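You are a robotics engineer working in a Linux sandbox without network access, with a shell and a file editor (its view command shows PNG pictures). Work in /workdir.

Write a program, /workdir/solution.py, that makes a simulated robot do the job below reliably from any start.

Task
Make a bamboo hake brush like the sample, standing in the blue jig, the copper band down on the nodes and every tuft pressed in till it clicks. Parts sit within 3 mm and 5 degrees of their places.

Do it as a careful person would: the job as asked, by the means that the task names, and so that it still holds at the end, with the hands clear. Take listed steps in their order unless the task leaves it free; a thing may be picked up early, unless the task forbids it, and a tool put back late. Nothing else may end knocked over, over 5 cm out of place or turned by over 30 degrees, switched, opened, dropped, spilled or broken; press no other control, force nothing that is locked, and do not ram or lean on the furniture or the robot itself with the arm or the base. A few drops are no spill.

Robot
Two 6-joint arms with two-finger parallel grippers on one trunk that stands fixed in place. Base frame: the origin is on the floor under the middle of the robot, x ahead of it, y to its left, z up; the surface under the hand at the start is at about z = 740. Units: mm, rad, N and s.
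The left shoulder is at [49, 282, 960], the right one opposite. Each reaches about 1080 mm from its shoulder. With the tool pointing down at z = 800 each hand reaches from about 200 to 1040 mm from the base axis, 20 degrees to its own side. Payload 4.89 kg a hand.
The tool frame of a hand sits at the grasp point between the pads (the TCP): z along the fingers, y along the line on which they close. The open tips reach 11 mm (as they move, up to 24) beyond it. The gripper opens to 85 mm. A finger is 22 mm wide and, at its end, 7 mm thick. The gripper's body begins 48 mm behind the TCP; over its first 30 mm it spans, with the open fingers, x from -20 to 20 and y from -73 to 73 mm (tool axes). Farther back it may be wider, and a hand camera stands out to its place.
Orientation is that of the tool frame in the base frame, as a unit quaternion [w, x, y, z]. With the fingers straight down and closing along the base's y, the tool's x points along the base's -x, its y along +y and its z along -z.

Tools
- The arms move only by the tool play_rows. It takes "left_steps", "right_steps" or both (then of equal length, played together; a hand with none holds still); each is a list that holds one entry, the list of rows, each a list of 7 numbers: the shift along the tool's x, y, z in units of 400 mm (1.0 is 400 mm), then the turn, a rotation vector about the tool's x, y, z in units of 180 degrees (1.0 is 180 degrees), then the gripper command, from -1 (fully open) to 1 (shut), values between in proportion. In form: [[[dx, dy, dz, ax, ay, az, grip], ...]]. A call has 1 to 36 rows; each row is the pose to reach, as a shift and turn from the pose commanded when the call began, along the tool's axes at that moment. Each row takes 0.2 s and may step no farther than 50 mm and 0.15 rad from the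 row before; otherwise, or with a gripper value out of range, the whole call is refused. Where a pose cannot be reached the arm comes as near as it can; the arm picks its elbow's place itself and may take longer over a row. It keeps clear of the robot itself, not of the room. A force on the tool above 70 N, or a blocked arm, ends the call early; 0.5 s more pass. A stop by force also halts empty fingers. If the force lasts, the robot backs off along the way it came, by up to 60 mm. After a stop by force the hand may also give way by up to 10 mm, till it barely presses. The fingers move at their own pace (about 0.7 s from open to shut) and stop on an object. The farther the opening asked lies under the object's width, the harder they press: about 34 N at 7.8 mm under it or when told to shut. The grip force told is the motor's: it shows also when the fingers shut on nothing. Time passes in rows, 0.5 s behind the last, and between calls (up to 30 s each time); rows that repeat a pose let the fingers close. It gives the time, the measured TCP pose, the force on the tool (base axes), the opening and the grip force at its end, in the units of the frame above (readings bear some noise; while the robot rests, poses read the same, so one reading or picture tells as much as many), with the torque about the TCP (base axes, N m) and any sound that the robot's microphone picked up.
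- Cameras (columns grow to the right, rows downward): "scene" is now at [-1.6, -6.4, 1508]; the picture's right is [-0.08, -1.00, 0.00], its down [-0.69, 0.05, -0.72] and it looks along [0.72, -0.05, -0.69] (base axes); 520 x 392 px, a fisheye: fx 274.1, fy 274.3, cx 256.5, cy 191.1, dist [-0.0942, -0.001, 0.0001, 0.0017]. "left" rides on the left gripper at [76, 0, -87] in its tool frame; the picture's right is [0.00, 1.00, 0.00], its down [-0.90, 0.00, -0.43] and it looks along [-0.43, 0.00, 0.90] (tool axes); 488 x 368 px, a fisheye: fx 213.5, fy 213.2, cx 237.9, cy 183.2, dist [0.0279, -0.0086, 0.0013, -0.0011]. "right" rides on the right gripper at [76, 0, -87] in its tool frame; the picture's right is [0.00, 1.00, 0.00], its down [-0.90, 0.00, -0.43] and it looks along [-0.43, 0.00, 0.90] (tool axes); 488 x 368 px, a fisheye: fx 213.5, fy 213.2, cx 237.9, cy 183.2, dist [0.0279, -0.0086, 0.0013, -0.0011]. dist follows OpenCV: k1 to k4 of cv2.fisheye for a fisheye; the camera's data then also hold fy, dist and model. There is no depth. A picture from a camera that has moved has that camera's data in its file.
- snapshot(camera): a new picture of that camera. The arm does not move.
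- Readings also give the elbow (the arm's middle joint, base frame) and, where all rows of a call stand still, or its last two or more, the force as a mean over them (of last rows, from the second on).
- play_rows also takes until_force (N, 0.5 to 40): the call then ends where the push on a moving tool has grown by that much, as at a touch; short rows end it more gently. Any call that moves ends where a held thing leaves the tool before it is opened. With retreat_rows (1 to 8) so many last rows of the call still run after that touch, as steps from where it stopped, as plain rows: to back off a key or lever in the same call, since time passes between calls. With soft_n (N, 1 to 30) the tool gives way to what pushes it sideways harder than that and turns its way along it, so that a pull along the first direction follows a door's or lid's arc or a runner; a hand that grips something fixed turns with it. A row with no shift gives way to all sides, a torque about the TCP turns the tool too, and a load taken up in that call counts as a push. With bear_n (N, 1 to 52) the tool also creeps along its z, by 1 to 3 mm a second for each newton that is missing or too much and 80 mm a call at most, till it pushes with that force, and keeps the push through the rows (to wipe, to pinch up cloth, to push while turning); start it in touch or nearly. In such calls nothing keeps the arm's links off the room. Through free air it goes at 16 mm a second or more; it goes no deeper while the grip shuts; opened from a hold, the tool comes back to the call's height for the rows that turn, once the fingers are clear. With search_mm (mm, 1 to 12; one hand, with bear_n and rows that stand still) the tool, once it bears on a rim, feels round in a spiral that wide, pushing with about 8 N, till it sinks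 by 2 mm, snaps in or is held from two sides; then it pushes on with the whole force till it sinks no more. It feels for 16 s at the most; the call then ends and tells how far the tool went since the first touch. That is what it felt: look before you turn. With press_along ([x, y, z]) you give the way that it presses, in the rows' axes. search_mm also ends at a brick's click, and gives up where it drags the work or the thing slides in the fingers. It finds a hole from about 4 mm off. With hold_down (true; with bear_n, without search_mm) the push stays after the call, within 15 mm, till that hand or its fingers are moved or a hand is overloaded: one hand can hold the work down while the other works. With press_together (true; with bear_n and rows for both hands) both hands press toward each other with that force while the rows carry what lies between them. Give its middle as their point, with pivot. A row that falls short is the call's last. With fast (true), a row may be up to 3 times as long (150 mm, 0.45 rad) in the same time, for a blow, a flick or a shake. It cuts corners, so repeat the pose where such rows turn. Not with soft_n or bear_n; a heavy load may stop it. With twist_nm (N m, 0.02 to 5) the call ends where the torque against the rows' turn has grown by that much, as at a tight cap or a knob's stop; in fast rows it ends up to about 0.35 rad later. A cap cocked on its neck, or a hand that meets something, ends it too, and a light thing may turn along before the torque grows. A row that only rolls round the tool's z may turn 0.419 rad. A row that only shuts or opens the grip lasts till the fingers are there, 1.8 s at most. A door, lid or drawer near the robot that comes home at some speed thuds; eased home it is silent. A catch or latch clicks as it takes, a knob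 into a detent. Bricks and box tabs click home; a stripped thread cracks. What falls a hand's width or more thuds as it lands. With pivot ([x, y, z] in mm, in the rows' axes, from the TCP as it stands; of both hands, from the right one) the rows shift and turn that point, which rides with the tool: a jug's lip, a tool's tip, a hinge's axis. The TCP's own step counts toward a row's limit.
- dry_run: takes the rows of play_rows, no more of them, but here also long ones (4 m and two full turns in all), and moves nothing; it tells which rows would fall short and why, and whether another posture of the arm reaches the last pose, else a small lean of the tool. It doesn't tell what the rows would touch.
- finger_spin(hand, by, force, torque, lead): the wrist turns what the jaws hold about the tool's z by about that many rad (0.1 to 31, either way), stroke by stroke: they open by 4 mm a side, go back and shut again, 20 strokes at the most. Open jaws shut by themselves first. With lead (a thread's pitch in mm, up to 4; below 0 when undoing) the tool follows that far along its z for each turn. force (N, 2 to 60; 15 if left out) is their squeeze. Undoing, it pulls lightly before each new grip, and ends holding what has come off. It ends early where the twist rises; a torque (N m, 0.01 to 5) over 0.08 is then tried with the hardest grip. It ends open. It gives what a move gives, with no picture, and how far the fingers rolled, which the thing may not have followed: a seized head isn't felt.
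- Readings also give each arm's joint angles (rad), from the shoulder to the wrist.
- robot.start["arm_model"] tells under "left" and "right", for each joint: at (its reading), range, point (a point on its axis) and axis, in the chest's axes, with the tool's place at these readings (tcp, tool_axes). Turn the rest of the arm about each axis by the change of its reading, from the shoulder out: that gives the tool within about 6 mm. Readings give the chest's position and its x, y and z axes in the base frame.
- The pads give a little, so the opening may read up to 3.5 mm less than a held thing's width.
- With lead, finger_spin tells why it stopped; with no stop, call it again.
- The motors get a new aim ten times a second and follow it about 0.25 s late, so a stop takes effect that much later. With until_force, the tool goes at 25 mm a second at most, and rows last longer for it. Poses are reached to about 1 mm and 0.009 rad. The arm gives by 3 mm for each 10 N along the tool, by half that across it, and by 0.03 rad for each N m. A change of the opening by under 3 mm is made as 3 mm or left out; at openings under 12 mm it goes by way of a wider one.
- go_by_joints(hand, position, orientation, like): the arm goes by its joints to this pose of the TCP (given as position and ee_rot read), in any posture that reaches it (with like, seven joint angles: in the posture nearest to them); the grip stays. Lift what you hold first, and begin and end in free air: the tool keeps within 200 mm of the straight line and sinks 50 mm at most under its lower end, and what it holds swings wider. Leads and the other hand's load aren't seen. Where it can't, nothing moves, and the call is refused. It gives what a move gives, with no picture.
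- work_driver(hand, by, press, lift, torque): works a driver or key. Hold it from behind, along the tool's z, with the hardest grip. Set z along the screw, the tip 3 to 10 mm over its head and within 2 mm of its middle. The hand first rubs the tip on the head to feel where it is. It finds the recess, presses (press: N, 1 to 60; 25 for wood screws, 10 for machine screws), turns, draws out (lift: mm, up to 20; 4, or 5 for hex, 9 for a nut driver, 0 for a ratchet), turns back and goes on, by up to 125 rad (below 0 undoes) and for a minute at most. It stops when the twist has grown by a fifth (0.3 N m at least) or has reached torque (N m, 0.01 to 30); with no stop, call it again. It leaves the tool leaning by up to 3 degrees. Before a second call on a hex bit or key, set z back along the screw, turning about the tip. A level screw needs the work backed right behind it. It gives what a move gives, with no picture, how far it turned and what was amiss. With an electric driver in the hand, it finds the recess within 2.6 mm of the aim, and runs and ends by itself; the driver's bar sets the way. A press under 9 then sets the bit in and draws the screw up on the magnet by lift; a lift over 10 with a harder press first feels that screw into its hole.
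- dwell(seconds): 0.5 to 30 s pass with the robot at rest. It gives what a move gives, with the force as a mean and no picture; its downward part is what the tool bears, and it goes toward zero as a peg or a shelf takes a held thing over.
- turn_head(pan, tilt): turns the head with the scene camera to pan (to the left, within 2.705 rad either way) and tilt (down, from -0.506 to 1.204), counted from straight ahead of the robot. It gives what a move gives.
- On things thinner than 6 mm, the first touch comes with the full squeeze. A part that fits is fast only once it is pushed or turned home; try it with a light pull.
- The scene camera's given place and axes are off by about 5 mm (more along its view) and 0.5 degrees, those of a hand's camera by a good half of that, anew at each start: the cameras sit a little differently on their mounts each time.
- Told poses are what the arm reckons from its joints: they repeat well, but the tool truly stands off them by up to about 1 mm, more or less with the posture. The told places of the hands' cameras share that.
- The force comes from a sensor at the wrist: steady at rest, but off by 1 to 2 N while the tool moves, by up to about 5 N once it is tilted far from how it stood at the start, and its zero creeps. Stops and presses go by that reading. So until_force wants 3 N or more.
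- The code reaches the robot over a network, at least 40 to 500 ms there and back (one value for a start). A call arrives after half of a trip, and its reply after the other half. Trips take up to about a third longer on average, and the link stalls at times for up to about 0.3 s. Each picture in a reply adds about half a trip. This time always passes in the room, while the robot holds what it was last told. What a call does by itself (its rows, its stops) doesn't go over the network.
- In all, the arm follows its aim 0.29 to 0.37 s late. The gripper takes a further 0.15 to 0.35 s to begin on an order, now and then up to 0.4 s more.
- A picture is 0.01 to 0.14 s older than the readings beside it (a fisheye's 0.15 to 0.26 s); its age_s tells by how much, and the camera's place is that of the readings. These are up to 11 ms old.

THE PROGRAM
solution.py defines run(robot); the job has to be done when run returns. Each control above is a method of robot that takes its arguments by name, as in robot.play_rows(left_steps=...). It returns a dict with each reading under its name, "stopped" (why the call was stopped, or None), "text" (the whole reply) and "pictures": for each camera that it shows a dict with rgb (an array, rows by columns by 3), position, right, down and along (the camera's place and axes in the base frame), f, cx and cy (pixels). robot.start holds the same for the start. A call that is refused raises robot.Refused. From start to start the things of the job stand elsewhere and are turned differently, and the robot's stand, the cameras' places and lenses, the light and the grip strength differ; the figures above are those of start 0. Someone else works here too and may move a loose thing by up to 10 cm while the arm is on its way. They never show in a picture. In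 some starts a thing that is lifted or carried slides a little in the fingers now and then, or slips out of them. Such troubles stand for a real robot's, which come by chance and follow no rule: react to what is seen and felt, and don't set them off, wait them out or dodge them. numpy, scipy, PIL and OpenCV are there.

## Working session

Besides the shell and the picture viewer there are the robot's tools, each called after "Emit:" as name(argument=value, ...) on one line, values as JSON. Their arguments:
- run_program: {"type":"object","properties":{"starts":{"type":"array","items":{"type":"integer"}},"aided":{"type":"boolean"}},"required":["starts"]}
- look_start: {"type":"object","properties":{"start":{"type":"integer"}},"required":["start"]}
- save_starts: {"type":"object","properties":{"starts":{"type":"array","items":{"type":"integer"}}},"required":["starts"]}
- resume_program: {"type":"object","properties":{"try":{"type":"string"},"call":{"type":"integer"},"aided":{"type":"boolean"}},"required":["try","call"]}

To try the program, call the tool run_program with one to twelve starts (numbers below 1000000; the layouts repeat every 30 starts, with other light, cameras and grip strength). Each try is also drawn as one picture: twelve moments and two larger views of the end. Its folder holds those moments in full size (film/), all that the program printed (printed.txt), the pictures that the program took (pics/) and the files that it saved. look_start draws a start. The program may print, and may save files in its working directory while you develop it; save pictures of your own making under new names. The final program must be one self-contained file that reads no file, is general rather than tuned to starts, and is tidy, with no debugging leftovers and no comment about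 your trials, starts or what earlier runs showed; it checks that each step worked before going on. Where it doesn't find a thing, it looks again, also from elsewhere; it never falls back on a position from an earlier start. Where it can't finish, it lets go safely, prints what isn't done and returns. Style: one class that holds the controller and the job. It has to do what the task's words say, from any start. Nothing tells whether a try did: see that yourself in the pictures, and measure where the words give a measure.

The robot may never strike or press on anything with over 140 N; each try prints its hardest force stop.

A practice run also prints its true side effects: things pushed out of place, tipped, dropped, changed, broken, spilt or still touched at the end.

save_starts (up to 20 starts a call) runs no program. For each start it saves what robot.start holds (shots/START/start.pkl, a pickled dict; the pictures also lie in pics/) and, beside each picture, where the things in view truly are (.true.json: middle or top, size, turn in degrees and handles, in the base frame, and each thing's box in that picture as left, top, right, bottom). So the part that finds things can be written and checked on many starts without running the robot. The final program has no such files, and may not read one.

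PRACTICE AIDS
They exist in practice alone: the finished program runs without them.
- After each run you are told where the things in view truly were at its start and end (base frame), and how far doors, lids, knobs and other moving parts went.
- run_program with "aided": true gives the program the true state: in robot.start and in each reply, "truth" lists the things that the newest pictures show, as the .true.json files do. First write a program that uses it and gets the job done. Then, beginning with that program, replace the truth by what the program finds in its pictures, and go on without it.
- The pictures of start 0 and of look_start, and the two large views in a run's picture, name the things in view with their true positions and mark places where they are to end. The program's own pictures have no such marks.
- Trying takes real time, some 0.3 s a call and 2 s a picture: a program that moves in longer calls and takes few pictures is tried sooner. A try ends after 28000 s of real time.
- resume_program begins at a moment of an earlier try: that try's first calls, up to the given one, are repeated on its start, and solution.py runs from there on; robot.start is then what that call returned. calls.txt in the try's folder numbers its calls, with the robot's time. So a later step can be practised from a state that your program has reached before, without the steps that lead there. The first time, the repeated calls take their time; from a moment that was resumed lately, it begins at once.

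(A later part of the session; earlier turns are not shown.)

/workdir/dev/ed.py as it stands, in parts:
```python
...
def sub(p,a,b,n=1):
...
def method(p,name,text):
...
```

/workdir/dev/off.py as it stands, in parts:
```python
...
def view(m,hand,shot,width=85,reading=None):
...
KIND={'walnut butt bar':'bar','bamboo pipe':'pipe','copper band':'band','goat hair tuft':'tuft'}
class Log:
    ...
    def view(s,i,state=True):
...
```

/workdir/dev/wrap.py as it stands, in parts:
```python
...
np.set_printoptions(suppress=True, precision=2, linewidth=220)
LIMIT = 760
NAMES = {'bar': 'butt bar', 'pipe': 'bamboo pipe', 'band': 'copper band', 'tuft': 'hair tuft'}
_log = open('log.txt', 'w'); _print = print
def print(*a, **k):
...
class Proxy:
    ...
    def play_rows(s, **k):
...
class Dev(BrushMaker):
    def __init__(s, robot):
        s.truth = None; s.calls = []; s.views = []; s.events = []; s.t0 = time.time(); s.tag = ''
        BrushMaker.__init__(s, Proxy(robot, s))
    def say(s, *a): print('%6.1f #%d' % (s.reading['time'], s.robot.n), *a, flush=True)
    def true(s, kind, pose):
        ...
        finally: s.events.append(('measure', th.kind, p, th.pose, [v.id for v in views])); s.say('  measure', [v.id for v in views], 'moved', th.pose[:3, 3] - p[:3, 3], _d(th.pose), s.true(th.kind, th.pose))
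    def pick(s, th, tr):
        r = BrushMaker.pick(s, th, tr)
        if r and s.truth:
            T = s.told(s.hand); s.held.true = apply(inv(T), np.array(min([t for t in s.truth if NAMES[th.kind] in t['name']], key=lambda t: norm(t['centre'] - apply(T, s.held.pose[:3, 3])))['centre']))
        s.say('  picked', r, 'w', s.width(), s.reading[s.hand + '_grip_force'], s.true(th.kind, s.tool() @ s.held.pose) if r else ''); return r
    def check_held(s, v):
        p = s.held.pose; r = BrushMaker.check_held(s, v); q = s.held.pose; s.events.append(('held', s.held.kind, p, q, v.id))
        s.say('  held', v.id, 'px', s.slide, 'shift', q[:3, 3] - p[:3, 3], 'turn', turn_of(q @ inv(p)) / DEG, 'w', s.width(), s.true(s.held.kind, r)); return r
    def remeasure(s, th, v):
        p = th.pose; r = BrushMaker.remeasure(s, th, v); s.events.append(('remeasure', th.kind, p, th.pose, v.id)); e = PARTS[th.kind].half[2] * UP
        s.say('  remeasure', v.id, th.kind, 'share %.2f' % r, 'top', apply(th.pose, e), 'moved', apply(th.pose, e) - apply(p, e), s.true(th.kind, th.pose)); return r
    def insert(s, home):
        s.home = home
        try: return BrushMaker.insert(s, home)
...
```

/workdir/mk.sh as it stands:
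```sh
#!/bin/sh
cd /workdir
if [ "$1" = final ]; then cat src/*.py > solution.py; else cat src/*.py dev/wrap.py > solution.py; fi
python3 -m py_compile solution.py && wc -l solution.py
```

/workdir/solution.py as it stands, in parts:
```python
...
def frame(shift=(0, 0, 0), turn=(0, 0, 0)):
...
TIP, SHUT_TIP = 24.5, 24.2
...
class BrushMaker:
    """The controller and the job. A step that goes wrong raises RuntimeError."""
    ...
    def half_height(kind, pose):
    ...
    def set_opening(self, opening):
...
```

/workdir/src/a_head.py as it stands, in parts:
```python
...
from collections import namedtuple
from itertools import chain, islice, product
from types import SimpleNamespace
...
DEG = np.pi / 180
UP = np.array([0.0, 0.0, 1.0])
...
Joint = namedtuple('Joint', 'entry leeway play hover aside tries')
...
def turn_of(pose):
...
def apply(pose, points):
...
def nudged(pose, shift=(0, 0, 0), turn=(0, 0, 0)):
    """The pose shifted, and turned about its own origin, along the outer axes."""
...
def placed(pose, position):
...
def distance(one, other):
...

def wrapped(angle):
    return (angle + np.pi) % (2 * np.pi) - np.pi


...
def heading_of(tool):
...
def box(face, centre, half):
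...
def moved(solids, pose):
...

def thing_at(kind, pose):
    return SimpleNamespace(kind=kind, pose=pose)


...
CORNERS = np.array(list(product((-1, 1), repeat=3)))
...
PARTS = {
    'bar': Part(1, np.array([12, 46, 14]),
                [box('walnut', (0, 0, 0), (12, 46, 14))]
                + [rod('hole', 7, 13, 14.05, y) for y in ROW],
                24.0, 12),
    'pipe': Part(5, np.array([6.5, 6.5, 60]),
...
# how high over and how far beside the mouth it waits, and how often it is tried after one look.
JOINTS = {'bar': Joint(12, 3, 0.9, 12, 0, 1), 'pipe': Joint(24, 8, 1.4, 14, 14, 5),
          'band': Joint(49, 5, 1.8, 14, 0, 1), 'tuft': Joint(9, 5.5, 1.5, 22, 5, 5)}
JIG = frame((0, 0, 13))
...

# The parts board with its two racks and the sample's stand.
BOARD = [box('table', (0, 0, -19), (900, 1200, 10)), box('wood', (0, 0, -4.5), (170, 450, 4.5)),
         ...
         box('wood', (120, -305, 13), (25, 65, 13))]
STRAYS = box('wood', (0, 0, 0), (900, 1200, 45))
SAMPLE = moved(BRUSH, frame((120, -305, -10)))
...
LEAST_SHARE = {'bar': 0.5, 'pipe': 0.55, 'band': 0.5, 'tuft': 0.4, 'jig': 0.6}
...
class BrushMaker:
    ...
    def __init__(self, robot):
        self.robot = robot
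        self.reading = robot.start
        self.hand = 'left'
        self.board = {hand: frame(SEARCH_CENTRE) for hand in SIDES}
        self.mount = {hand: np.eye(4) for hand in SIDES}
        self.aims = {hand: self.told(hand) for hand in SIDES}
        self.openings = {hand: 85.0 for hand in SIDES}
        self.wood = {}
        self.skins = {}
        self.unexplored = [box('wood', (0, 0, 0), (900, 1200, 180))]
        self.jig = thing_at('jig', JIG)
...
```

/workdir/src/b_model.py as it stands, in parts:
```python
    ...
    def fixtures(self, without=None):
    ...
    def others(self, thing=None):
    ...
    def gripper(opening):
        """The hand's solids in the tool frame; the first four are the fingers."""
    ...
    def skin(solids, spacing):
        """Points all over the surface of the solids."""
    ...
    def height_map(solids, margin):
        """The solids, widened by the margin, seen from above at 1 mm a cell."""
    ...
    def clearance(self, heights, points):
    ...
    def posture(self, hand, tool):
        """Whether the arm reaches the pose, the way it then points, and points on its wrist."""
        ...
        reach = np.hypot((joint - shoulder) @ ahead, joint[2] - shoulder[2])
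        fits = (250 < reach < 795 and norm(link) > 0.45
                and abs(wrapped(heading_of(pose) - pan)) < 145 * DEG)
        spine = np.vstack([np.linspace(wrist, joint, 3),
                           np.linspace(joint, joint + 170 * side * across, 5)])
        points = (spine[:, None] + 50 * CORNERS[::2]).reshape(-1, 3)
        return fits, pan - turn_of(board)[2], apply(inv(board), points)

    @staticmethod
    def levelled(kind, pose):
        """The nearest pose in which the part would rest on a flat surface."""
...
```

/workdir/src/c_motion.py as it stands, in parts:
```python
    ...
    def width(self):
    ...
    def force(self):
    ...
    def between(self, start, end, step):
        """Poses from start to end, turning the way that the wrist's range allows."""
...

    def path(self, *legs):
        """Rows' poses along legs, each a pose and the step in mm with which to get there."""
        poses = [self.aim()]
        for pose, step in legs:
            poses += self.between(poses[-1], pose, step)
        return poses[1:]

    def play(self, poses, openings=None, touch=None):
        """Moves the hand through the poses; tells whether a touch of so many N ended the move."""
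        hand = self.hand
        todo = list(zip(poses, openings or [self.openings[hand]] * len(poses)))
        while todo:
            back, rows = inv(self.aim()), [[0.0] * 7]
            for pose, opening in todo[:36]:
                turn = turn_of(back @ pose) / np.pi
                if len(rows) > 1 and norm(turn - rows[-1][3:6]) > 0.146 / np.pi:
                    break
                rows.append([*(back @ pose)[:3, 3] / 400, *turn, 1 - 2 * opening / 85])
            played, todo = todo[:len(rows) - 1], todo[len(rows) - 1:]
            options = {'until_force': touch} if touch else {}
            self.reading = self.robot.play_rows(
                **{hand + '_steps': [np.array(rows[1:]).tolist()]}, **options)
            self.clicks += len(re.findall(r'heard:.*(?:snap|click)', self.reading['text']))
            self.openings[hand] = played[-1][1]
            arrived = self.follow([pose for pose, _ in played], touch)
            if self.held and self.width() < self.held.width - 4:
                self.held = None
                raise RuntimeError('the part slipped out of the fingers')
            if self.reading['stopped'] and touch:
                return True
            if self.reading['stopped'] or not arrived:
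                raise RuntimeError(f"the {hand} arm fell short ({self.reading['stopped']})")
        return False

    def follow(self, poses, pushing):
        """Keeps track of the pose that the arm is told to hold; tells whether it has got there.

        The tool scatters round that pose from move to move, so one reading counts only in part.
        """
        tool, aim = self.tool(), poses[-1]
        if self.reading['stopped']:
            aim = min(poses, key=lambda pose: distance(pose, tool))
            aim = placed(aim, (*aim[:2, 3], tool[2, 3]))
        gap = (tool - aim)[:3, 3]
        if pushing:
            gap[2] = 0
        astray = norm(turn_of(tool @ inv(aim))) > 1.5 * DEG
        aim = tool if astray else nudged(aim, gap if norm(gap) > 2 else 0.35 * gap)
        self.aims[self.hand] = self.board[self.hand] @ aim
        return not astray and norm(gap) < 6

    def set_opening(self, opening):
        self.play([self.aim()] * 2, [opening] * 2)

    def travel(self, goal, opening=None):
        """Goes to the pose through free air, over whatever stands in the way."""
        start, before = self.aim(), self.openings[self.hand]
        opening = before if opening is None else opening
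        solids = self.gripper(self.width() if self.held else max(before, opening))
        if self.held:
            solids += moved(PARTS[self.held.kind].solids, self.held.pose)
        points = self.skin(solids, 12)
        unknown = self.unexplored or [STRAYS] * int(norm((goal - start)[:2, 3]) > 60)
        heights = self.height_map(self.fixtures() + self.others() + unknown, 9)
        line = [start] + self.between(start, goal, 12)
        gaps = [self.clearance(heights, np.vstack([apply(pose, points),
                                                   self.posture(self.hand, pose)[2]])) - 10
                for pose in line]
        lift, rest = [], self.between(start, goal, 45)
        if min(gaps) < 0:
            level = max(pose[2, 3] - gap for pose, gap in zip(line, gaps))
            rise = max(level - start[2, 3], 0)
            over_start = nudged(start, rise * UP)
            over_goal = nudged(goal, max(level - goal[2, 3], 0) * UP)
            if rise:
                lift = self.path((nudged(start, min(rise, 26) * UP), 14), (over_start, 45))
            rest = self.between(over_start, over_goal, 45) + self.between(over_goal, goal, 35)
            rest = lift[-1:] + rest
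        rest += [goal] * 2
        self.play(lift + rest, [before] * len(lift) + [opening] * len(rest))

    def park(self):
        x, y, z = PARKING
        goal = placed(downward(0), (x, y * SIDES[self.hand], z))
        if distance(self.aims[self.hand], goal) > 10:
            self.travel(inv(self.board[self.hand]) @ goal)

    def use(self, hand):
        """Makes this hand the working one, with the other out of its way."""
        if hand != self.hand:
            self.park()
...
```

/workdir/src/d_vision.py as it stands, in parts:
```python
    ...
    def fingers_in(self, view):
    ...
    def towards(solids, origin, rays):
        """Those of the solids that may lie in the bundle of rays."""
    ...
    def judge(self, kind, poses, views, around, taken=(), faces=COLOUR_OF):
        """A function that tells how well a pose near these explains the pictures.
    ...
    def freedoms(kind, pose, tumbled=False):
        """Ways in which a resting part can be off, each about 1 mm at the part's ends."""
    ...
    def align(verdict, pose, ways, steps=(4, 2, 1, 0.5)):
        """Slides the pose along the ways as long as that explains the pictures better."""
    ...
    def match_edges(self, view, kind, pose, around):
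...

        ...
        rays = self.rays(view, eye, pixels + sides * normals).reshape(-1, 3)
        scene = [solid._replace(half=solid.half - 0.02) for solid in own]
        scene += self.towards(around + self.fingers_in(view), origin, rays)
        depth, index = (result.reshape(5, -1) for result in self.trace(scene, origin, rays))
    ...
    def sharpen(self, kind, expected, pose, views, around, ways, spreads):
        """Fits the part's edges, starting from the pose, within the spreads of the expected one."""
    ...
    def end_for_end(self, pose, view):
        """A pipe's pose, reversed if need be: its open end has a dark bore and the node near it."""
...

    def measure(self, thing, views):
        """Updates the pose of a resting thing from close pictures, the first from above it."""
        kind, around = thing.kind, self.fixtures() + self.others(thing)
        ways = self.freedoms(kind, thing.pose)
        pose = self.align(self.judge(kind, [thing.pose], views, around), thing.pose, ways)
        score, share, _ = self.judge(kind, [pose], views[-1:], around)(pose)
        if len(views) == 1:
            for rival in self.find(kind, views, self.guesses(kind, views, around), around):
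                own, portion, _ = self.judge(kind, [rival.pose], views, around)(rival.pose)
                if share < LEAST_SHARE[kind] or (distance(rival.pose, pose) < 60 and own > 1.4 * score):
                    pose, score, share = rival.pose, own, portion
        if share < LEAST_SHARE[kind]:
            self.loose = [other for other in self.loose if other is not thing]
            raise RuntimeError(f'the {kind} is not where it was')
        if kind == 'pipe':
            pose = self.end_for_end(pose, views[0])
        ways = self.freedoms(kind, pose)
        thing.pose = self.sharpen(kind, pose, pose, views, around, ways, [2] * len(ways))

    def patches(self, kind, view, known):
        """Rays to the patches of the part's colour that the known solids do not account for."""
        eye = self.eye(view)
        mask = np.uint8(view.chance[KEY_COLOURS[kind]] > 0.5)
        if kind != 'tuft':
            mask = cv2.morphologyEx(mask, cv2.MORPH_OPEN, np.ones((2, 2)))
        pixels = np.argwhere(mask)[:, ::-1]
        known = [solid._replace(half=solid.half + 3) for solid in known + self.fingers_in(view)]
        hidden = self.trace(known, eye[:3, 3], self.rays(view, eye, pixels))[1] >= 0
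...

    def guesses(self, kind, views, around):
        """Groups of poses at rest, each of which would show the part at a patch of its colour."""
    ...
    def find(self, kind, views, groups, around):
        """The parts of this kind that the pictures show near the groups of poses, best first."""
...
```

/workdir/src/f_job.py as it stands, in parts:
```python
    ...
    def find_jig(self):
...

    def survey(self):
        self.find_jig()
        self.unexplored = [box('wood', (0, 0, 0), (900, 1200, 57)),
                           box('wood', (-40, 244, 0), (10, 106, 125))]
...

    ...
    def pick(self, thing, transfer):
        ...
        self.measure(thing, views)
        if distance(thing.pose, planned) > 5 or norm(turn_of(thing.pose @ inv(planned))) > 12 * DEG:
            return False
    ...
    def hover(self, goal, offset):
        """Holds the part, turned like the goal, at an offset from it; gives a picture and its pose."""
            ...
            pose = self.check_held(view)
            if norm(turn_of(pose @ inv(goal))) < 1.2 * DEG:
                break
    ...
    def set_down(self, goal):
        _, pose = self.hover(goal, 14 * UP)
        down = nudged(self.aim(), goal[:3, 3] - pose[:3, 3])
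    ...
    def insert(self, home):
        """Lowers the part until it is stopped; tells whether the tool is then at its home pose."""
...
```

View /workdir/v/a.png

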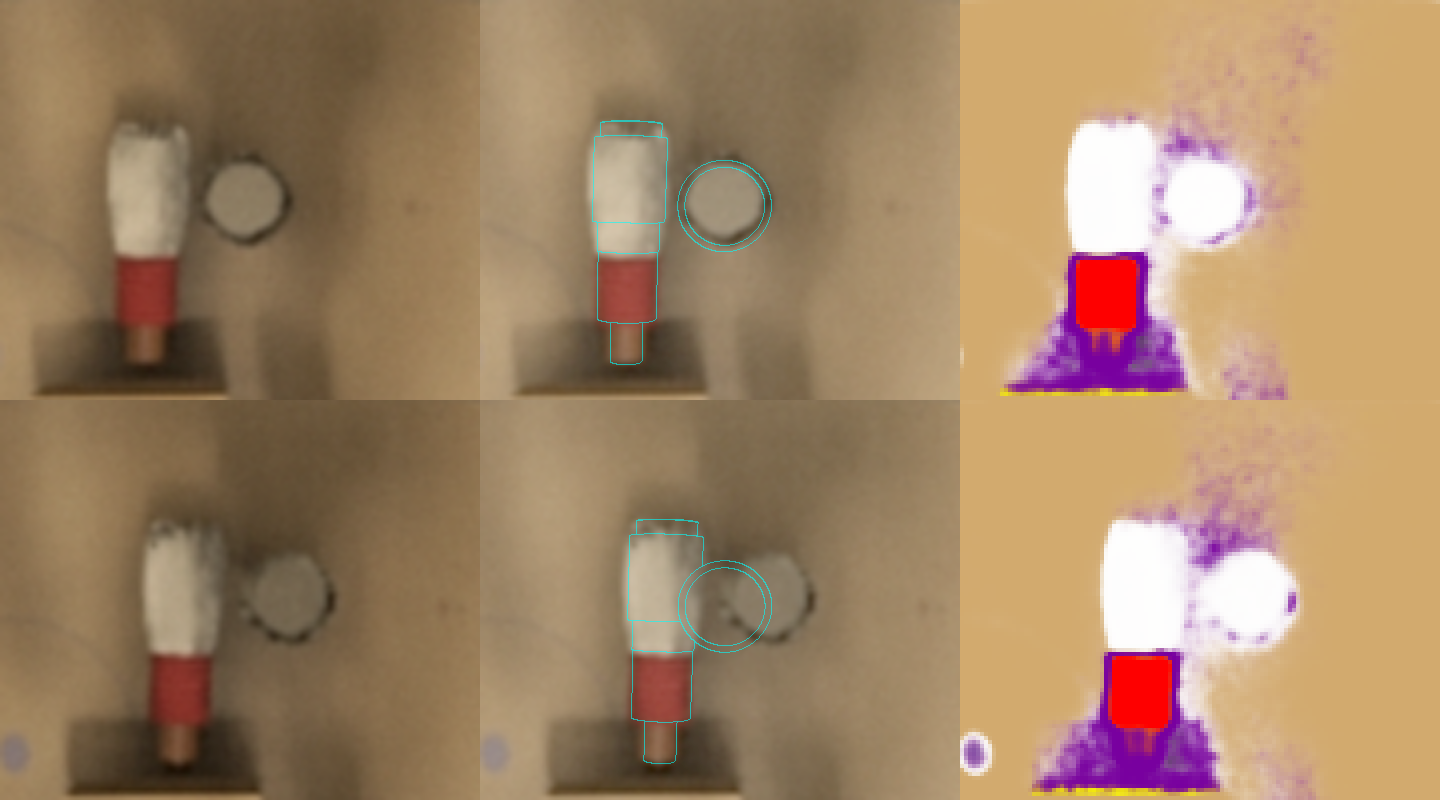

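```bash
cd /workdir; cat > dev/t17.py <<'E'
from off import *
for run in sys.argv[1:]:
    L=Log(run); prev=None
    for n,h,r,k in L.calls:
        T=r.get('truth')
        if not T: continue
        tcp=np.array(r[h+'_position'])
        if prev:
            for name in KIND:
                a=[t for t in prev[0] if t['name']==name]; b=[t for t in T if t['name']==name]
                if not a or not b: continue
                for t in b:
                    d=min(norm(np.array(t['centre'])-u['centre']) for u in a)
                    if d>4 and norm(tcp-t['centre'])>75: print(run,n,name,'moved',round(d,1),t['centre'],t['tilt'],'n',len(a),len(b),'tcp',tcp,'prev',prev[1])
        prev=T,tcp
E
python3 dev/t17.py 13:0 13:3 13:4 13:5 13:6 13:9 13:11 13:12 13:13 13:14 13:15 | cut -c1-200
```

```text
13:0 33 goat hair tuft moved 27.0 [587.0, -419.0, 773.0] 0 n 4 5 tcp [ 587.7 -341.7  841. ] prev [ 576.  -274.5  961.9]
13:0 40 goat hair tuft moved 31.1 [562.0, -425.0, 756.0] 88 n 5 5 tcp [ 585.  -411.7  954.8] prev [ 607.3 -436.5  821.6]
13:3 31 goat hair tuft moved 54.1 [646.0, -451.0, 773.0] 0 n 4 5 tcp [ 626.7 -275.1  960.9] prev [ 780.8 -250.9  961.2]
13:3 105 goat hair tuft moved 249.1 [622.0, -345.0, 773.0] 0 n 1 4 tcp [ 428.5  469.4 1059.5] prev [702.3 -89.5 929.6]
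13:3 105 goat hair tuft moved 169.2 [660.0, -259.0, 780.0] 0 n 1 4 tcp [ 428.5  469.4 1059.5] prev [702.3 -89.5 929.6]
13:3 105 goat hair tuft moved 302.7 [635.0, -398.0, 773.0] 0 n 1 4 tcp [ 428.5  469.4 1059.5] prev [702.3 -89.5 929.6]
13:3 133 goat hair tuft moved 54.1 [646.0, -451.0, 773.0] 0 n 4 5 tcp [ 659.6 -258.9  803.9] prev [ 660.6 -258.6  841.1]
13:3 143 goat hair tuft moved 54.1 [646.0, -451.0, 773.0] 0 n 4 5 tcp [ 621.6 -344.2  834.7] prev [ 623.  -270.1  839.3]
13:3 155 goat hair tuft moved 54.1 [646.0, -451.0, 773.0] 0 n 4 5 tcp [ 635.7 -397.   835. ] prev [ 635.2 -322.9  839.4]
13:4 145 goat hair tuft moved 53.6 [606.0, -408.0, 773.0] 0 n 4 5 tcp [ 610.  -211.3  805.3] prev [ 610.  -211.4  843.6]
13:4 155 goat hair tuft moved 101.3 [606.0, -408.0, 773.0] 0 n 3 5 tcp [ 610.2 -258.8  842.8] prev [ 609.4 -183.6  847.5]
13:4 155 goat hair tuft moved 48.0 [610.0, -355.0, 780.0] 0 n 3 5 tcp [ 610.2 -258.8  842.8] prev [ 609.4 -183.6  847.5]
13:4 167 goat hair tuft moved 101.3 [606.0, -408.0, 773.0] 0 n 3 5 tcp [ 610.6 -307.4  843.1] prev [ 611.1 -231.9  847.5]
13:4 167 goat hair tuft moved 48.0 [610.0, -355.0, 780.0] 0 n 3 5 tcp [ 610.6 -307.4  843.1] prev [ 611.1 -231.9  847.5]
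13:4 179 goat hair tuft moved 416.3 [606.0, -408.0, 773.0] 0 n 3 5 tcp [ 610.1 -355.1  842.9] prev [ 610.7 -280.9  847.7]
13:5 31 goat hair tuft moved 60.7 [647.0, -404.0, 773.0] 0 n 4 5 tcp [ 625.2 -225.5  961.7] prev [ 779.4 -201.   961.8]
13:5 130 goat hair tuft moved 60.7 [647.0, -404.0, 773.0] 0 n 4 5 tcp [ 660.  -257.6  843.3] prev [ 659.5 -182.   847.3]
13:5 142 goat hair tuft moved 60.7 [647.0, -404.0, 773.0] 0 n 4 5 tcp [ 627.9 -293.4  836. ] prev [ 626.9 -218.4  840.2]
13:5 154 goat hair tuft moved 60.7 [647.0, -404.0, 773.0] 0 n 4 5 tcp [ 655.8 -344.3  835.9] prev [ 655.3 -267.5  841. ]
13:6 133 copper band moved 66.5 [785.0, -44.0, 756.0] 0 n 1 1 tcp [753.1 -16.4 925.8] prev [833.7 -89.7 775.1]
13:11 30 goat hair tuft moved 124.5 [571.0, -377.0, 773.0] 0 n 3 4 tcp [ 576.8 -275.   961.2] prev [ 730.4 -251.1  961.5]
13:11 32 goat hair tuft moved 57.3 [595.0, -429.0, 773.0] 0 n 4 5 tcp [ 430.5 -469.4 1060.3] prev [ 576.8 -275.   961.2]
13:11 131 goat hair tuft moved 124.5 [571.0, -377.0, 773.0] 0 n 2 3 tcp [ 610.3 -162.1  805. ] prev [ 610.2 -162.5  842.9]
13:11 141 goat hair tuft moved 124.5 [571.0, -377.0, 773.0] 0 n 2 2 tcp [ 609.5 -258.6  843. ] prev [ 609.2 -183.2  847.1]
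13:11 143 goat hair tuft moved 57.3 [595.0, -429.0, 773.0] 0 n 2 3 tcp [ 610.3 -258.4  804.8] prev [ 609.5 -258.6  843. ]
13:11 153 goat hair tuft moved 438.2 [595.0, -429.0, 773.0] 0 n 2 3 tcp [ 570.4 -376.3  836.4] prev [ 570.4 -301.1  840.2]
13:11 167 walnut butt bar moved 9.3 [650.0, -8.0, 783.0] 8 n 1 1 tcp [ 594.4 -353.4  840.5] prev [651.  -33.8 950.7]
13:11 167 bamboo pipe moved 10.2 [649.0, 16.0, 837.0] 10 n 5 5 tcp [ 594.4 -353.4  840.5] prev [651.  -33.8 950.7]
13:11 167 bamboo pipe moved 8.1 [649.0, 0.0, 835.0] 11 n 5 5 tcp [ 594.4 -353.4  840.5] prev [651.  -33.8 950.7]
13:11 167 bamboo pipe moved 6.3 [649.0, -17.0, 833.0] 11 n 5 5 tcp [ 594.4 -353.4  840.5] prev [651.  -33.8 950.7]
13:11 167 copper band moved 7.1 [649.0, -20.0, 851.0] 8 n 1 1 tcp [ 594.4 -353.4  840.5] prev [651.  -33.8 950.7]
13:11 167 goat hair tuft moved 6.2 [649.0, -14.0, 909.0] 11 n 4 4 tcp [ 594.4 -353.4  840.5] prev [651.  -33.8 950.7]
13:11 167 goat hair tuft moved 18.1 [649.0, -48.0, 904.0] 11 n 4 4 tcp [ 594.4 -353.4  840.5] prev [651.  -33.8 950.7]
13:11 167 goat hair tuft moved 5.2 [649.0, -31.0, 907.0] 11 n 4 4 tcp [ 594.4 -353.4  840.5] prev [651.  -33.8 950.7]
13:11 167 goat hair tuft moved 9.3 [648.0, 2.0, 912.0] 10 n 4 4 tcp [ 594.4 -353.4  840.5] prev [651.  -33.8 950.7]
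13:11 187 goat hair tuft moved 6.0 [649.0, -31.0, 907.0] 11 n 2 2 tcp [ 669.  -155.6  804. ] prev [651.5 -52.4 965.5]
13:11 202 goat hair tuft moved 5.1 [648.0, -31.0, 907.0] 11 n 2 2 tcp [ 669.3 -156.   804.6] prev [651.5 -52.4 965.5]
13:12 80 goat hair tuft moved 99.4 [530.0, -139.0, 773.0] 0 n 3 4 tcp [651.4   3.5 903.3] prev [650.2  16.7 920.2]
13:12 97 goat hair tuft moved 99.4 [530.0, -139.0, 773.0] 0 n 3 4 tcp [609.9 279.3 910.6] prev [610.4 203.3 915.5]
13:12 132 goat hair tuft moved 99.4 [530.0, -139.0, 773.0] 0 n 3 5 tcp [838.2 -26.6 806.8] prev [651.8 -40.4 929.9]
13:12 132 goat hair tuft moved 241.2 [580.0, -289.0, 773.0] 0 n 3 5 tcp [838.2 -26.6 806.8] prev [651.8 -40.4 929.9]
13:12 145 goat hair tuft moved 158.1 [580.0, -289.0, 773.0] 0 n 4 5 tcp [531.   -3.9 836.4] prev [596.8  34.9 877.6]
13:12 182 goat hair tuft moved 158.1 [580.0, -289.0, 773.0] 0 n 4 5 tcp [ 530.9 -138.6  835.9] prev [530.2 -62.9 840.8]
13:13 31 goat hair tuft moved 56.4 [658.0, -443.0, 773.0] 0 n 4 5 tcp [ 626.2 -274.5  962.2] prev [ 779.8 -250.4  962.4]
13:13 103 bamboo pipe moved 82.6 [647.0, -44.0, 757.0] 89 n 5 5 tcp [599.9 -16.1 871. ] prev [599.8 -16.1 871. ]
13:13 103 goat hair tuft moved 33.3 [581.0, -87.0, 756.0] 88 n 5 5 tcp [599.9 -16.1 871. ] prev [599.8 -16.1 871. ]
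13:13 134 goat hair tuft moved 132.6 [660.0, -259.0, 780.0] 0 n 2 3 tcp [576.5 -94.5 813.8] prev [616.3 -17.4 851.4]
13:13 140 goat hair tuft moved 135.7 [634.0, -392.0, 773.0] 0 n 3 4 tcp [ 574.6 -196.1  775.5] prev [ 573.5 -196.2  789.6]
13:13 153 goat hair tuft moved 135.7 [634.0, -392.0, 773.0] 0 n 3 4 tcp [ 719.9 -189.7  799.7] prev [ 719.6 -189.7  811.3]
13:13 158 goat hair tuft moved 56.4 [658.0, -443.0, 773.0] 0 n 4 5 tcp [825.7 -94.1 963. ] prev [ 825.8 -255.5  962.9]
13:14 104 goat hair tuft moved 144.3 [592.0, -402.0, 773.0] 0 n 4 5 tcp [ 431.4  470.7 1060.5] prev [649.4 -91.1 929.6]
13:15 32 goat hair tuft moved 37.6 [579.0, -426.0, 773.0] 0 n 4 5 tcp [ 429.4 -469.9 1059.7] prev [ 576.7 -276.3  961.4]
```

```bash
cd /workdir; python3 - <<'E'
import sys; sys.path.insert(0,'dev')
from ed import *
sub('a_head.py',"from itertools import chain, islice, product","from itertools import chain, islice, pairwise, product")
sub('a_head.py',"STRAYS = box(","WALL = -720\nSTRAYS = box(")
sub('a_head.py',"# The parts board with its two racks and the sample's stand.","# The parts board with its two racks and the sample's stand, and the y of the wall beside it.")
sub('b_model.py','''        fits = (250 < reach < 795 and norm(link) > 0.45
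                and abs(wrapped(heading_of(pose) - pan)) < 145 * DEG)
        spine = np.vstack([np.linspace(wrist, joint, 3),
                           np.linspace(joint, joint + 170 * side * across, 5)])
        points = (spine[:, None] + 50 * CORNERS[::2]).reshape(-1, 3)
        return fits, pan - turn_of(board)[2], apply(inv(board), points)
''','''        spine = np.vstack([np.linspace(wrist, joint, 3),
                           np.linspace(joint, joint + 170 * side * across, 5)])
        points = apply(inv(board), (spine[:, None] + 50 * CORNERS[::2]).reshape(-1, 3))
        fits = (250 < reach < 795 and norm(link) > 0.45 and points[:, 1].min() > WALL
                and abs(wrapped(heading_of(pose) - pan)) < 145 * DEG)
        return fits, pan - turn_of(board)[2], points
''')
method('c_motion.py','path','''
    def path(self, *legs):
        """Rows' poses along legs, each a pose and the step in mm with which to get there."""
        poses = [self.aim()]
        for pose, step in legs:
            poses += self.between(poses[-1], pose, step)
        return poses[1:]
''')
method('c_motion.py','play','''
    def play(self, poses, openings=None, touch=None):
        """Moves the hand through the poses; tells whether a touch of so many N ended the move."""
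        hand = self.hand
        options = {'until_force': touch} if touch else {}
        todo = list(zip(poses, openings or [self.openings[hand]] * len(poses)))
        while todo:
            back, rows = inv(self.aim()), [[0.0] * 7]
            for pose, opening in todo[:36]:
                turn = turn_of(back @ pose) / np.pi
                if len(rows) > 1 and norm(turn - rows[-1][3:6]) > 0.146 / np.pi:
                    break
                rows.append([*(back @ pose)[:3, 3] / 400, *turn, 1 - 2 * opening / 85])
            played, todo = todo[:len(rows) - 1], todo[len(rows) - 1:]
            try:
                self.reading = self.robot.play_rows(
                    **{hand + '_steps': [np.array(rows[1:]).tolist()]}, **options)
            except self.robot.Refused as refusal:
                raise RuntimeError(f'a move was refused ({refusal})') from refusal
            self.clicks += len(re.findall(r'heard:.*(?:snap|click)', self.reading['text']))
            self.openings[hand] = played[-1][1]
            self.follow([pose for pose, _ in played], touch)
            if self.held and self.width() < self.held.width - 4:
                self.held = None
                raise RuntimeError('the part slipped out of the fingers')
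            if self.reading['stopped']:
                return True
        return False
''')
sub('c_motion.py','''tells whether a touch of so many N ended the move."""''','''tells whether it was stopped, as by a touch of so many N."""''')
method('c_motion.py','follow','''
    def follow(self, poses, pushing):
        """Keeps track of the pose that the arm is told to hold.

        The tool scatters round that pose from move to move, so one reading counts only in part.
        """
        tool, aim = self.tool(), poses[-1]
        if self.reading['stopped']:
            aim = min(poses, key=lambda pose: distance(pose, tool))
            aim = placed(aim, (*aim[:2, 3], tool[2, 3]))
        gap = (tool - aim)[:3, 3]
        if pushing:
            gap[2] = 0
        if angle_between(tool, aim) > 1.2 * DEG or (self.reading['stopped'] and not pushing):
            aim = tool
        else:
            aim = nudged(aim, gap if norm(gap) > 2 else 0.35 * gap)
        self.aims[self.hand] = self.board[self.hand] @ aim

    def glide(self, poses, openings):
        """Follows a way that should be free to its end; backs off from whatever it meets there."""
        way, goal = [self.aim(), *poses], poses[-1]
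        for _ in range(3):
            if self.play(poses, openings) or norm(self.force()) > 11:
                tool = self.tool()
                reached = min(range(len(way)), key=lambda k: distance(way[k], tool))
                back = [way[0], *(pose for pose in way[:reached] if distance(pose, tool) > 25)]
                self.play(self.path((back[-1], 20)))
                raise RuntimeError(f'the {self.hand} arm met something')
            if distance(self.tool(), goal) < 2.5 and angle_between(self.tool(), goal) < 1.2 * DEG:
                return
            poses, openings = self.path((goal, 30), (goal, 30)), None
        raise RuntimeError(f'the {self.hand} arm fell short')
''')
method('c_motion.py','travel','''
    def travel(self, goal, opening=None):
        """Goes to the pose through free air, over whatever stands in the way and off the wall."""
        def wrist(pose):
            return self.posture(self.hand, pose)[2]

        def through(corners, step):
            return [pose for ends in pairwise(corners) for pose in self.between(*ends, step)]

        start, before = self.aim(), self.openings[self.hand]
        opening = before if opening is None else opening
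        solids = self.gripper(before) + self.gripper(opening)
        if self.held:
            solids = self.gripper(self.width()) + moved(PARTS[self.held.kind].solids, self.held.pose)
        points = self.skin(solids, 12)
        unknown = self.unexplored or [STRAYS] * int(norm((goal - start)[:2, 3]) > 60)
        heights = self.height_map(self.fixtures() + self.others() + unknown, 9)

        corners = [start, goal]
        inward = WALL - min(wrist(pose)[:, 1].min() for pose in through(corners, 45))
        if inward > 5:
            corners[1:1] = [nudged(pose, (0, inward, 0)) for pose in corners]
        line = [start] + through(corners, 12)
        gaps = [self.clearance(heights, np.vstack([apply(pose, points), wrist(pose)]))
                - (24 if self.held else 10) for pose in line]
        lift, rest = [], through(corners, 45)
        if min(gaps) < 0:
            level = max(pose[2, 3] - gap for pose, gap in zip(line, gaps))
            corners = [nudged(pose, max(level - pose[2, 3], 0) * UP) for pose in corners]
            rise = corners[0][2, 3] - start[2, 3]
            if rise:
                lift = self.path((nudged(start, min(rise, 26) * UP), 14), (corners[0], 45))
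            rest = lift[-1:] + through(corners, 45) + self.between(corners[-1], goal, 35)
        rest += [goal] * 2
        self.glide(lift + rest, [before] * len(lift) + [opening] * len(rest))
''')
sub('a_head.py','''def wrapped(angle):''','''def angle_between(one, other):
    return norm(turn_of(one @ inv(other)))


def wrapped(angle):''')
sub('f_job.py',"norm(turn_of(thing.pose @ inv(planned))) > 12 * DEG","angle_between(thing.pose, planned) > 12 * DEG")
sub('f_job.py',"if norm(turn_of(pose @ inv(goal))) < 1.2 * DEG:","if angle_between(pose, goal) < 1.2 * DEG:")
sub('a_head.py',"self.hand = 'left'","self.hand = 'right'")
sub('f_job.py','''    def survey(self):
        self.find_jig()''','''    def survey(self):
        self.use('left')
        self.find_jig()''')
method('d_vision.py','measure','''
    def measure(self, thing, views):
        """Updates the pose of a resting thing from close pictures, the first from above it."""
        def judged(pose):
            return self.judge(kind, [pose], views[-1:], around, taken)(pose)[:2]

        kind, around = thing.kind, self.fixtures() + self.others(thing)
        taken = widened(self.others(thing), 1)
        pose = self.align(self.judge(kind, [thing.pose], views, around, taken), thing.pose,
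                          self.freedoms(kind, thing.pose))
        score, share = judged(pose)
        if len(views) == 1:
            for rival in self.find(kind, views, self.guesses(kind, views, around), around):
                own, portion = judged(rival.pose)
                if share < LEAST_SHARE[kind] or (distance(rival.pose, pose) < 60 and own > 1.4 * score):
                    pose, score, share = rival.pose, own, portion
        if share < LEAST_SHARE[kind]:
            self.loose = [other for other in self.loose if other is not thing]
            raise RuntimeError(f'the {kind} is not where it was')
        if kind == 'pipe':
            pose = self.end_for_end(pose, views[0])
        ways = self.freedoms(kind, pose)
        thing.pose = self.sharpen(kind, pose, pose, views, around, ways, [2] * len(ways))
''')
sub('a_head.py','''def thing_at(kind, pose):''','''def widened(solids, margin):
    return [solid._replace(half=solid.half + margin) for solid in solids]


def thing_at(kind, pose):''')
sub('d_vision.py',"known = [solid._replace(half=solid.half + 3) for solid in known + self.fingers_in(view)]","known = widened(known + self.fingers_in(view), 3)")
sub('d_vision.py','''        scene = [solid._replace(half=solid.half - 0.02) for solid in own]
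        scene += self.towards(''','''        scene = widened(own, -0.02) + self.towards(''')
sub('a_head.py',"JOINTS = {'bar': Joint(12, 3, 0.9, 12, 0, 1), 'pipe': Joint(24, 8, 1.4, 14, 14, 5),\n          'band': Joint(49, 5, 1.8, 14, 0, 1),","JOINTS = {'bar': Joint(12, 3, 0.9, 18, 0, 1), 'pipe': Joint(24, 8, 1.4, 22, 14, 5),\n          'band': Joint(49, 5, 1.8, 20, 0, 1),")
sub('f_job.py',"self.hover(goal, 14 * UP)","self.hover(goal, 22 * UP)")
E
cat > dev/t18.py <<'E'
from off import *
# replay every measure call; report differences from what was logged and from the truth
for run in sys.argv[1:]:
    L=Log(run); m=L.m; out=[]
    for ev in L.events:
        if ev[0]!='measure': continue
        vs=[L.view(i) for i in ev[4]]; th=min((t for t in m.loose if t.kind==ev[1]),key=lambda t:distance(t.pose,ev[2])); th.pose=ev[2]
        try: m.measure(th,vs); d=distance(th.pose,ev[3])
        except RuntimeError as e: d=-1
        if abs(d)>.25: out.append('%s%s %.1f'%(ev[1],ev[4],d))
    print(run,out)
E
python3 dev/t18.py 13:0 13:3 13:6 13:12
```

```text
13:0 ['tuft[13] 6.8', 'tuft[14] 16.2']
13:3 []
13:6 []
13:12 []
```

```bash
cd /workdir; python3 - <<'E'
s=open('dev/wrap.py').read()
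s=s.replace("LIMIT = 760\n","LIMIT = 760; SLIDE = 0; OVERRIDE = False; DROP = {}\n")
s=s.replace('''    def pick(s, th, tr):
        r = BrushMaker.pick(s, th, tr)
''','''    def set_opening(s, o):
        th = getattr(s, 'picking', None)
        if o == 0 and th and s.rng.random() < SLIDE:
            deep = min(PARTS[th.kind].depth, 2 * s.half_height(th.kind, th.pose) - 1.5)
            dz = s.rng.uniform(1, min(18, deep - 4)); sw = s.rng.uniform(-11, 11) * DEG; a = s.aim()
            pad = apply(a, (TIP - 10) * UP); g = frame(pad + dz * UP) @ frame(turn=sw * a[:3, 1]) @ frame(-pad) @ a
            s.play(s.path((g, 5), (g, 5))); s.fake = inv(s.tool()) @ th.pose; s.say('  test slide %.1f %.1f' % (dz, sw / DEG))
        BrushMaker.set_opening(s, o)
    def pick(s, th, tr):
        s.picking = th; s.fake = None
        try: r = BrushMaker.pick(s, th, tr)
        finally: s.picking = None
        if r and s.fake is not None:
            s.fake[1, 3] = s.held.pose[1, 3]; s.held.fake = s.fake
''')
s=s.replace("s.truth = None; s.calls","s.rng = np.random.default_rng(int(abs(robot.start['left_position'][0]) * 10)); s.truth = None; s.calls")
s=s.replace('''s.width(), s.true(s.held.kind, r)); return r''','''s.width(), s.true(s.held.kind, r))
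        f = getattr(s.held, 'fake', None)
        if f is not None:
            e = -PARTS[s.held.kind].half[2] * UP; s.say('  test error foot', apply(q, e) - apply(f, e), 'swing', turn_of(q @ inv(f)) / DEG); s.held.fake = None
            if OVERRIDE: s.held.pose = f; r = s.tool() @ f
        return r''')
open('dev/wrap.py','w').write(s)
E
cat > dev/opt.sh <<'E'
#!/bin/sh
# usage: dev/opt.sh 'SLIDE = 1; OVERRIDE = True'
cd /workdir; ./mk.sh; sed -i "s/^LIMIT = 760.*/&; $1/" solution.py; grep -n "^LIMIT" solution.py
E
chmod +x dev/opt.sh; dev/opt.sh 'SLIDE = 0.85; OVERRIDE = True'; python3 dev/t4.py | cut -c1-330
```

```text
1471 solution.py
1373:LIMIT = 760; SLIDE = 0; OVERRIDE = False; DROP = {}; SLIDE = 0.85; OVERRIDE = True
0 2.7s tufR90/-0/30>(-100,-245,24)90/-0 tufR80/-45/30>(-20,-420,24)90/45 barR27/-0/40 pipL-90/-0/29 pipL-90/-0/29 pipL-90/-0/29 pipL-90/-0/29 pipL-90/-0/29 banR41/-0/39 tufR90/-0/30 tufR90/-0/30 tufR90/-0/30 tufR90/-0/30 tufR90/-0/30
1 1.6s barR10/-0/40 pipL-90/-0/29 pipL-90/-0/29 pipL-90/-0/29 pipL-90/-0/29 pipL-90/-0/29 banL-54/-0/39 tufR90/-0/30 tufR15/-0/30 tufR90/-0/30 tufR120/-0/30 tufR90/-0/30
2 2.6s pipL-90/-0/29>(-140,210,60)-90/-0 pipL-90/-0/29>(-120,105,60)-90/-0 barL-97/-0/40 pipL-90/-0/29 pipL-90/-0/29 pipL-90/-0/29 pipL-90/-0/29 pipL-90/-0/29 banR-106/-0/39 tufR90/-0/30 tufR90/-0/30 tufR90/-0/30 tufR90/-0/30 tufR90/-0/30
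3 1.6s barR88/-0/40 pipL-90/-0/29 pipL-90/-0/29 pipL-90/-0/29 pipL-90/-0/29 pipL-90/-0/29 banR24/-0/39 tufR90/-0/30 tufR90/-0/30 tufR90/-0/30 tufR90/-0/30 tufR90/-0/30
4 1.7s barL62/20/40>(80,175,14)90/20 barL90/-0/40 pipL-90/-0/29 pipL-90/-0/29 pipL-90/-0/29 pipL-90/-0/29 pipL-90/-0/29 banL-134/-0/39 tufR90/-0/30 tufR90/-0/30 tufR90/-0/30 tufR90/-0/30 tufR90/-0/30
5 1.7s barL13/-0/40 pipL-90/-0/29 pipL-90/-0/29 pipL-90/-0/29 pipL-90/-0/29 pipL-90/-0/29 banR-61/-0/39 tufR90/-0/30 tufR90/-0/30 tufR90/-0/30 tufR90/-0/30 tufR90/-0/30
6 3.2s tufR75/20/30>(-100,-385,7)135/20 tufR-45/30/30>(-100,-420,25)-45/-60 barR34/-0/40 pipL-90/-0/29 pipL-90/-0/29 pipL-90/-0/29 pipL-90/-0/29 pipL-90/-0/29 banR32/-0/39 tufR75/-0/30 tufR90/-0/30 tufR90/-0/30 tufR90/-0/30 tufR90/-0/30
7 1.7s tufR-4/-45/30>(-120,-315,24)-45/45 barL-61/-0/40 pipL-90/-0/29 pipL-90/-0/29 pipL-90/-0/29 pipL-90/-0/29 pipL-90/-0/29 banR20/-0/39 tufR90/-0/30 tufR90/-0/30 tufR90/-0/30 tufR90/-0/30 tufR90/-0/30
8 2.4s tufR-86/35/30>(-100,-140,7)-90/35 tufR-90/-30/30>(-100,-175,25)-135/60 barR161/-0/40 pipL-90/-0/29 pipL-90/-0/29 pipL-90/-0/29 pipL-90/-0/29 pipL-90/-0/29 banR-118/-0/39 tufR90/-0/30 tufR90/-0/30 tufR90/-0/30 tufR90/-0/30 tufR90/-0/30
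9 1.6s barL-15/-0/40 pipL-90/-0/29 pipL-90/-0/29 pipL-90/-0/29 pipL-90/-0/29 pipL-90/-0/29 banR-86/-0/39 tufR90/-0/30 tufR90/-0/30 tufR90/-0/30 tufR90/-0/30 tufR90/-0/30
10 1.6s barR-66/-0/40 pipL-90/-0/29 pipL-90/-0/29 pipL-90/-0/29 pipL-90/-0/29 pipL-90/-0/29 banL-157/-0/39 tufR90/-0/30 tufR90/-0/30 tufR90/-0/30 tufR90/-0/30 tufR90/-0/30
11 1.7s barL61/-0/40 pipL-90/-0/29 pipL-90/-0/29 pipL-90/-0/29 pipL-90/-0/29 pipL-90/-0/29 banL-102/-0/39 tufR90/-0/30 tufR90/-0/30 tufR90/-0/30 tufR90/-0/30 tufR90/-0/30
12 2.7s tufR-77/35/21>(-120,-140,7)-45/35 tufR-45/-30/30>(-120,-175,25)-45/60 barR24/-0/40 pipL-90/-0/29 pipL-90/-0/29 pipL-90/-0/29 pipL-90/-0/29 pipL-90/-0/29 banL-72/-0/39 tufL30/-0/30 tufL60/-0/30 tufL90/-0/30 tufR90/-0/30 tufR90/-0/30
13 1.6s barL-50/-0/40 pipL-90/-0/29 pipL-90/-0/29 pipL-90/-0/29 pipL-90/-0/29 pipL-90/-0/29 banR3/-0/39 tufR90/-0/30 tufR90/-0/30 tufR90/-0/30 tufR90/-0/30 tufR90/-0/30
14 1.6s barR-10/-0/40 pipL-90/-0/29 pipL-90/-0/29 pipL-90/-0/29 pipL-90/-0/29 pipL-90/-0/29 banR33/-0/39 tufR90/-0/30 tufR90/-0/30 tufR90/-0/30 tufR90/-0/30 tufR90/-0/30
15 1.4s barL-62/-0/40 pipL-90/-0/29 pipL-90/-0/29 pipL-90/-0/29 pipL-90/-0/29 pipL-90/-0/29 banR3/-0/39 tufR90/-0/30 tufR90/-0/30 tufR90/-0/30 tufR90/-0/30 tufR90/-0/30
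16 1.4s barR38/-0/40 pipL-90/-0/29 pipL-90/-0/29 pipL-90/-0/29 pipL-90/-0/29 pipL-90/-0/29 banL-109/-0/39 tufR90/-0/30 tufR90/-0/30 tufR90/-0/30 tufR90/-0/30 tufR90/-0/30
17 1.4s barR22/-0/40 pipR-90/-0/29 pipL-90/-0/29 pipL-90/-0/29 pipL-90/-0/29 pipL-90/-0/29 banL7/-0/39 tufR90/-0/30 tufR90/-0/30 tufR90/-0/30 tufR105/-0/30 tufR90/-0/30
18 2.6s tufR86/-0/30>(-120,-105,7)-90/-0 tufR-90/30/30>(-120,-140,25)-45/-60 barL-97/-0/40 pipL-90/-0/29 pipL-90/-0/29 pipL-90/-0/29 pipL-90/-0/29 pipL-90/-0/29 banR-37/-0/39 tufR60/-0/30 tufR90/-0/30 tufR90/-0/30 tufR90/-0/30 tufR90/-0/30
19 1.5s barL-84/35/40>(100,210,14)-135/35 barL-135/-0/40 pipL-90/-0/29 pipL-90/-0/29 pipL-90/-0/29 pipL-90/-0/29 pipL-90/-0/29 banL-90/-0/39 tufR30/-0/30 tufR90/-0/30 tufR90/-0/30 tufR90/-0/30 tufR90/-0/30
20 1.4s barL37/-0/40 pipL-90/-0/29 pipL-90/-0/29 pipL-90/-0/29 pipL-90/-0/29 pipL-90/-0/29 banR-19/-0/39 tufR90/-0/30 tufR45/-0/30 tufR90/-0/30 tufR90/-0/30 tufR90/-0/30
21 1.8s tufR15/-0/30>(-120,-70,24)-0/-0 barR88/-0/40 pipR-90/-0/29 pipL-90/-0/29 pipL-90/-0/29 pipL-90/-0/29 pipL-90/-0/29 banR34/-0/39 tufR90/-0/30 tufR90/-0/30 tufR90/-0/30 tufR90/-0/30 tufR90/-0/30
22 1.4s barR1/-0/40 pipR-90/-0/29 pipL-90/-0/29 pipL-90/-0/29 pipL-90/-0/29 pipL-90/-0/29 banR-10/-0/39 tufR75/-0/30 tufR90/-0/30 tufR90/-0/30 tufR90/-0/30 tufR90/-0/30
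23 1.3s barL-40/-0/40 pipL-90/-0/29 pipL-90/-0/29 pipL-90/-0/29 pipL-90/-0/29 pipL-90/-0/29 banR-40/-0/39 tufR90/-0/30 tufR90/-0/30 tufR90/-0/30 tufR90/-0/30 tufR90/-0/30
24 1.3s barR86/-0/40 pipL-90/-0/29 pipL-90/-0/29 pipL-90/-0/29 pipL-90/-0/29 pipL-90/-0/29 banL-87/-0/39 tufR90/-0/30 tufR90/-0/30 tufR90/-0/30 tufR90/-0/30 tufR90/-0/30
25 2.1s tufR-87/-0/30>(-100,-105,7)-90/-0 tufR-90/-30/30>(-100,-140,25)-90/60 barL-87/-0/40 pipL-90/-0/29 pipL-90/-0/29 pipL-90/-0/29 pipL-90/-0/29 pipL-90/-0/29 banL-4/-0/39 tufL45/-0/30 tufL90/-0/30 tufR90/-0/30 tufR90/-0/30 tufR90/-0/30
26 3.1s tufR103/-30/30>(-100,-140,25)0/60 tufR90/-0/30>(-140,105,24)90/-0 tufR90/-0/30>(-140,-175,24)90/-0 tufR90/-0/30>(-100,-210,25)90/-0 FAIL no room to take a tuft
27 1.3s barL-90/-0/34 pipL-90/-0/29 pipL-90/-0/29 pipL-90/-0/29 pipL-90/-0/29 pipL-90/-0/29 banR-97/-0/39 tufL45/-0/30 tufR90/-0/30 tufR105/-0/30 tufR90/-0/30 tufR90/-0/30
28 1.4s barR-14/-0/40 pipL-90/-0/29 pipL-90/-0/29 pipL-90/-0/29 pipL-90/-0/29 pipL-90/-0/29 banR-59/20/39>(60,-140,8)0/20 banR0/-0/39 tufR75/-0/30 tufR90/-0/30 tufR90/-0/30 tufR90/-0/30 tufR90/-0/30
29 1.4s barL-68/50/40>(80,210,14)-90/50 barL-90/-0/40 pipL-90/-0/29 pipL-90/-0/29 pipL-90/-0/29 pipL-90/-0/29 pipL-90/-0/29 banR-17/-0/39 tufR90/-0/30 tufR90/-0/30 tufR90/-0/30 tufR90/-0/30 tufR90/-0/30
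```

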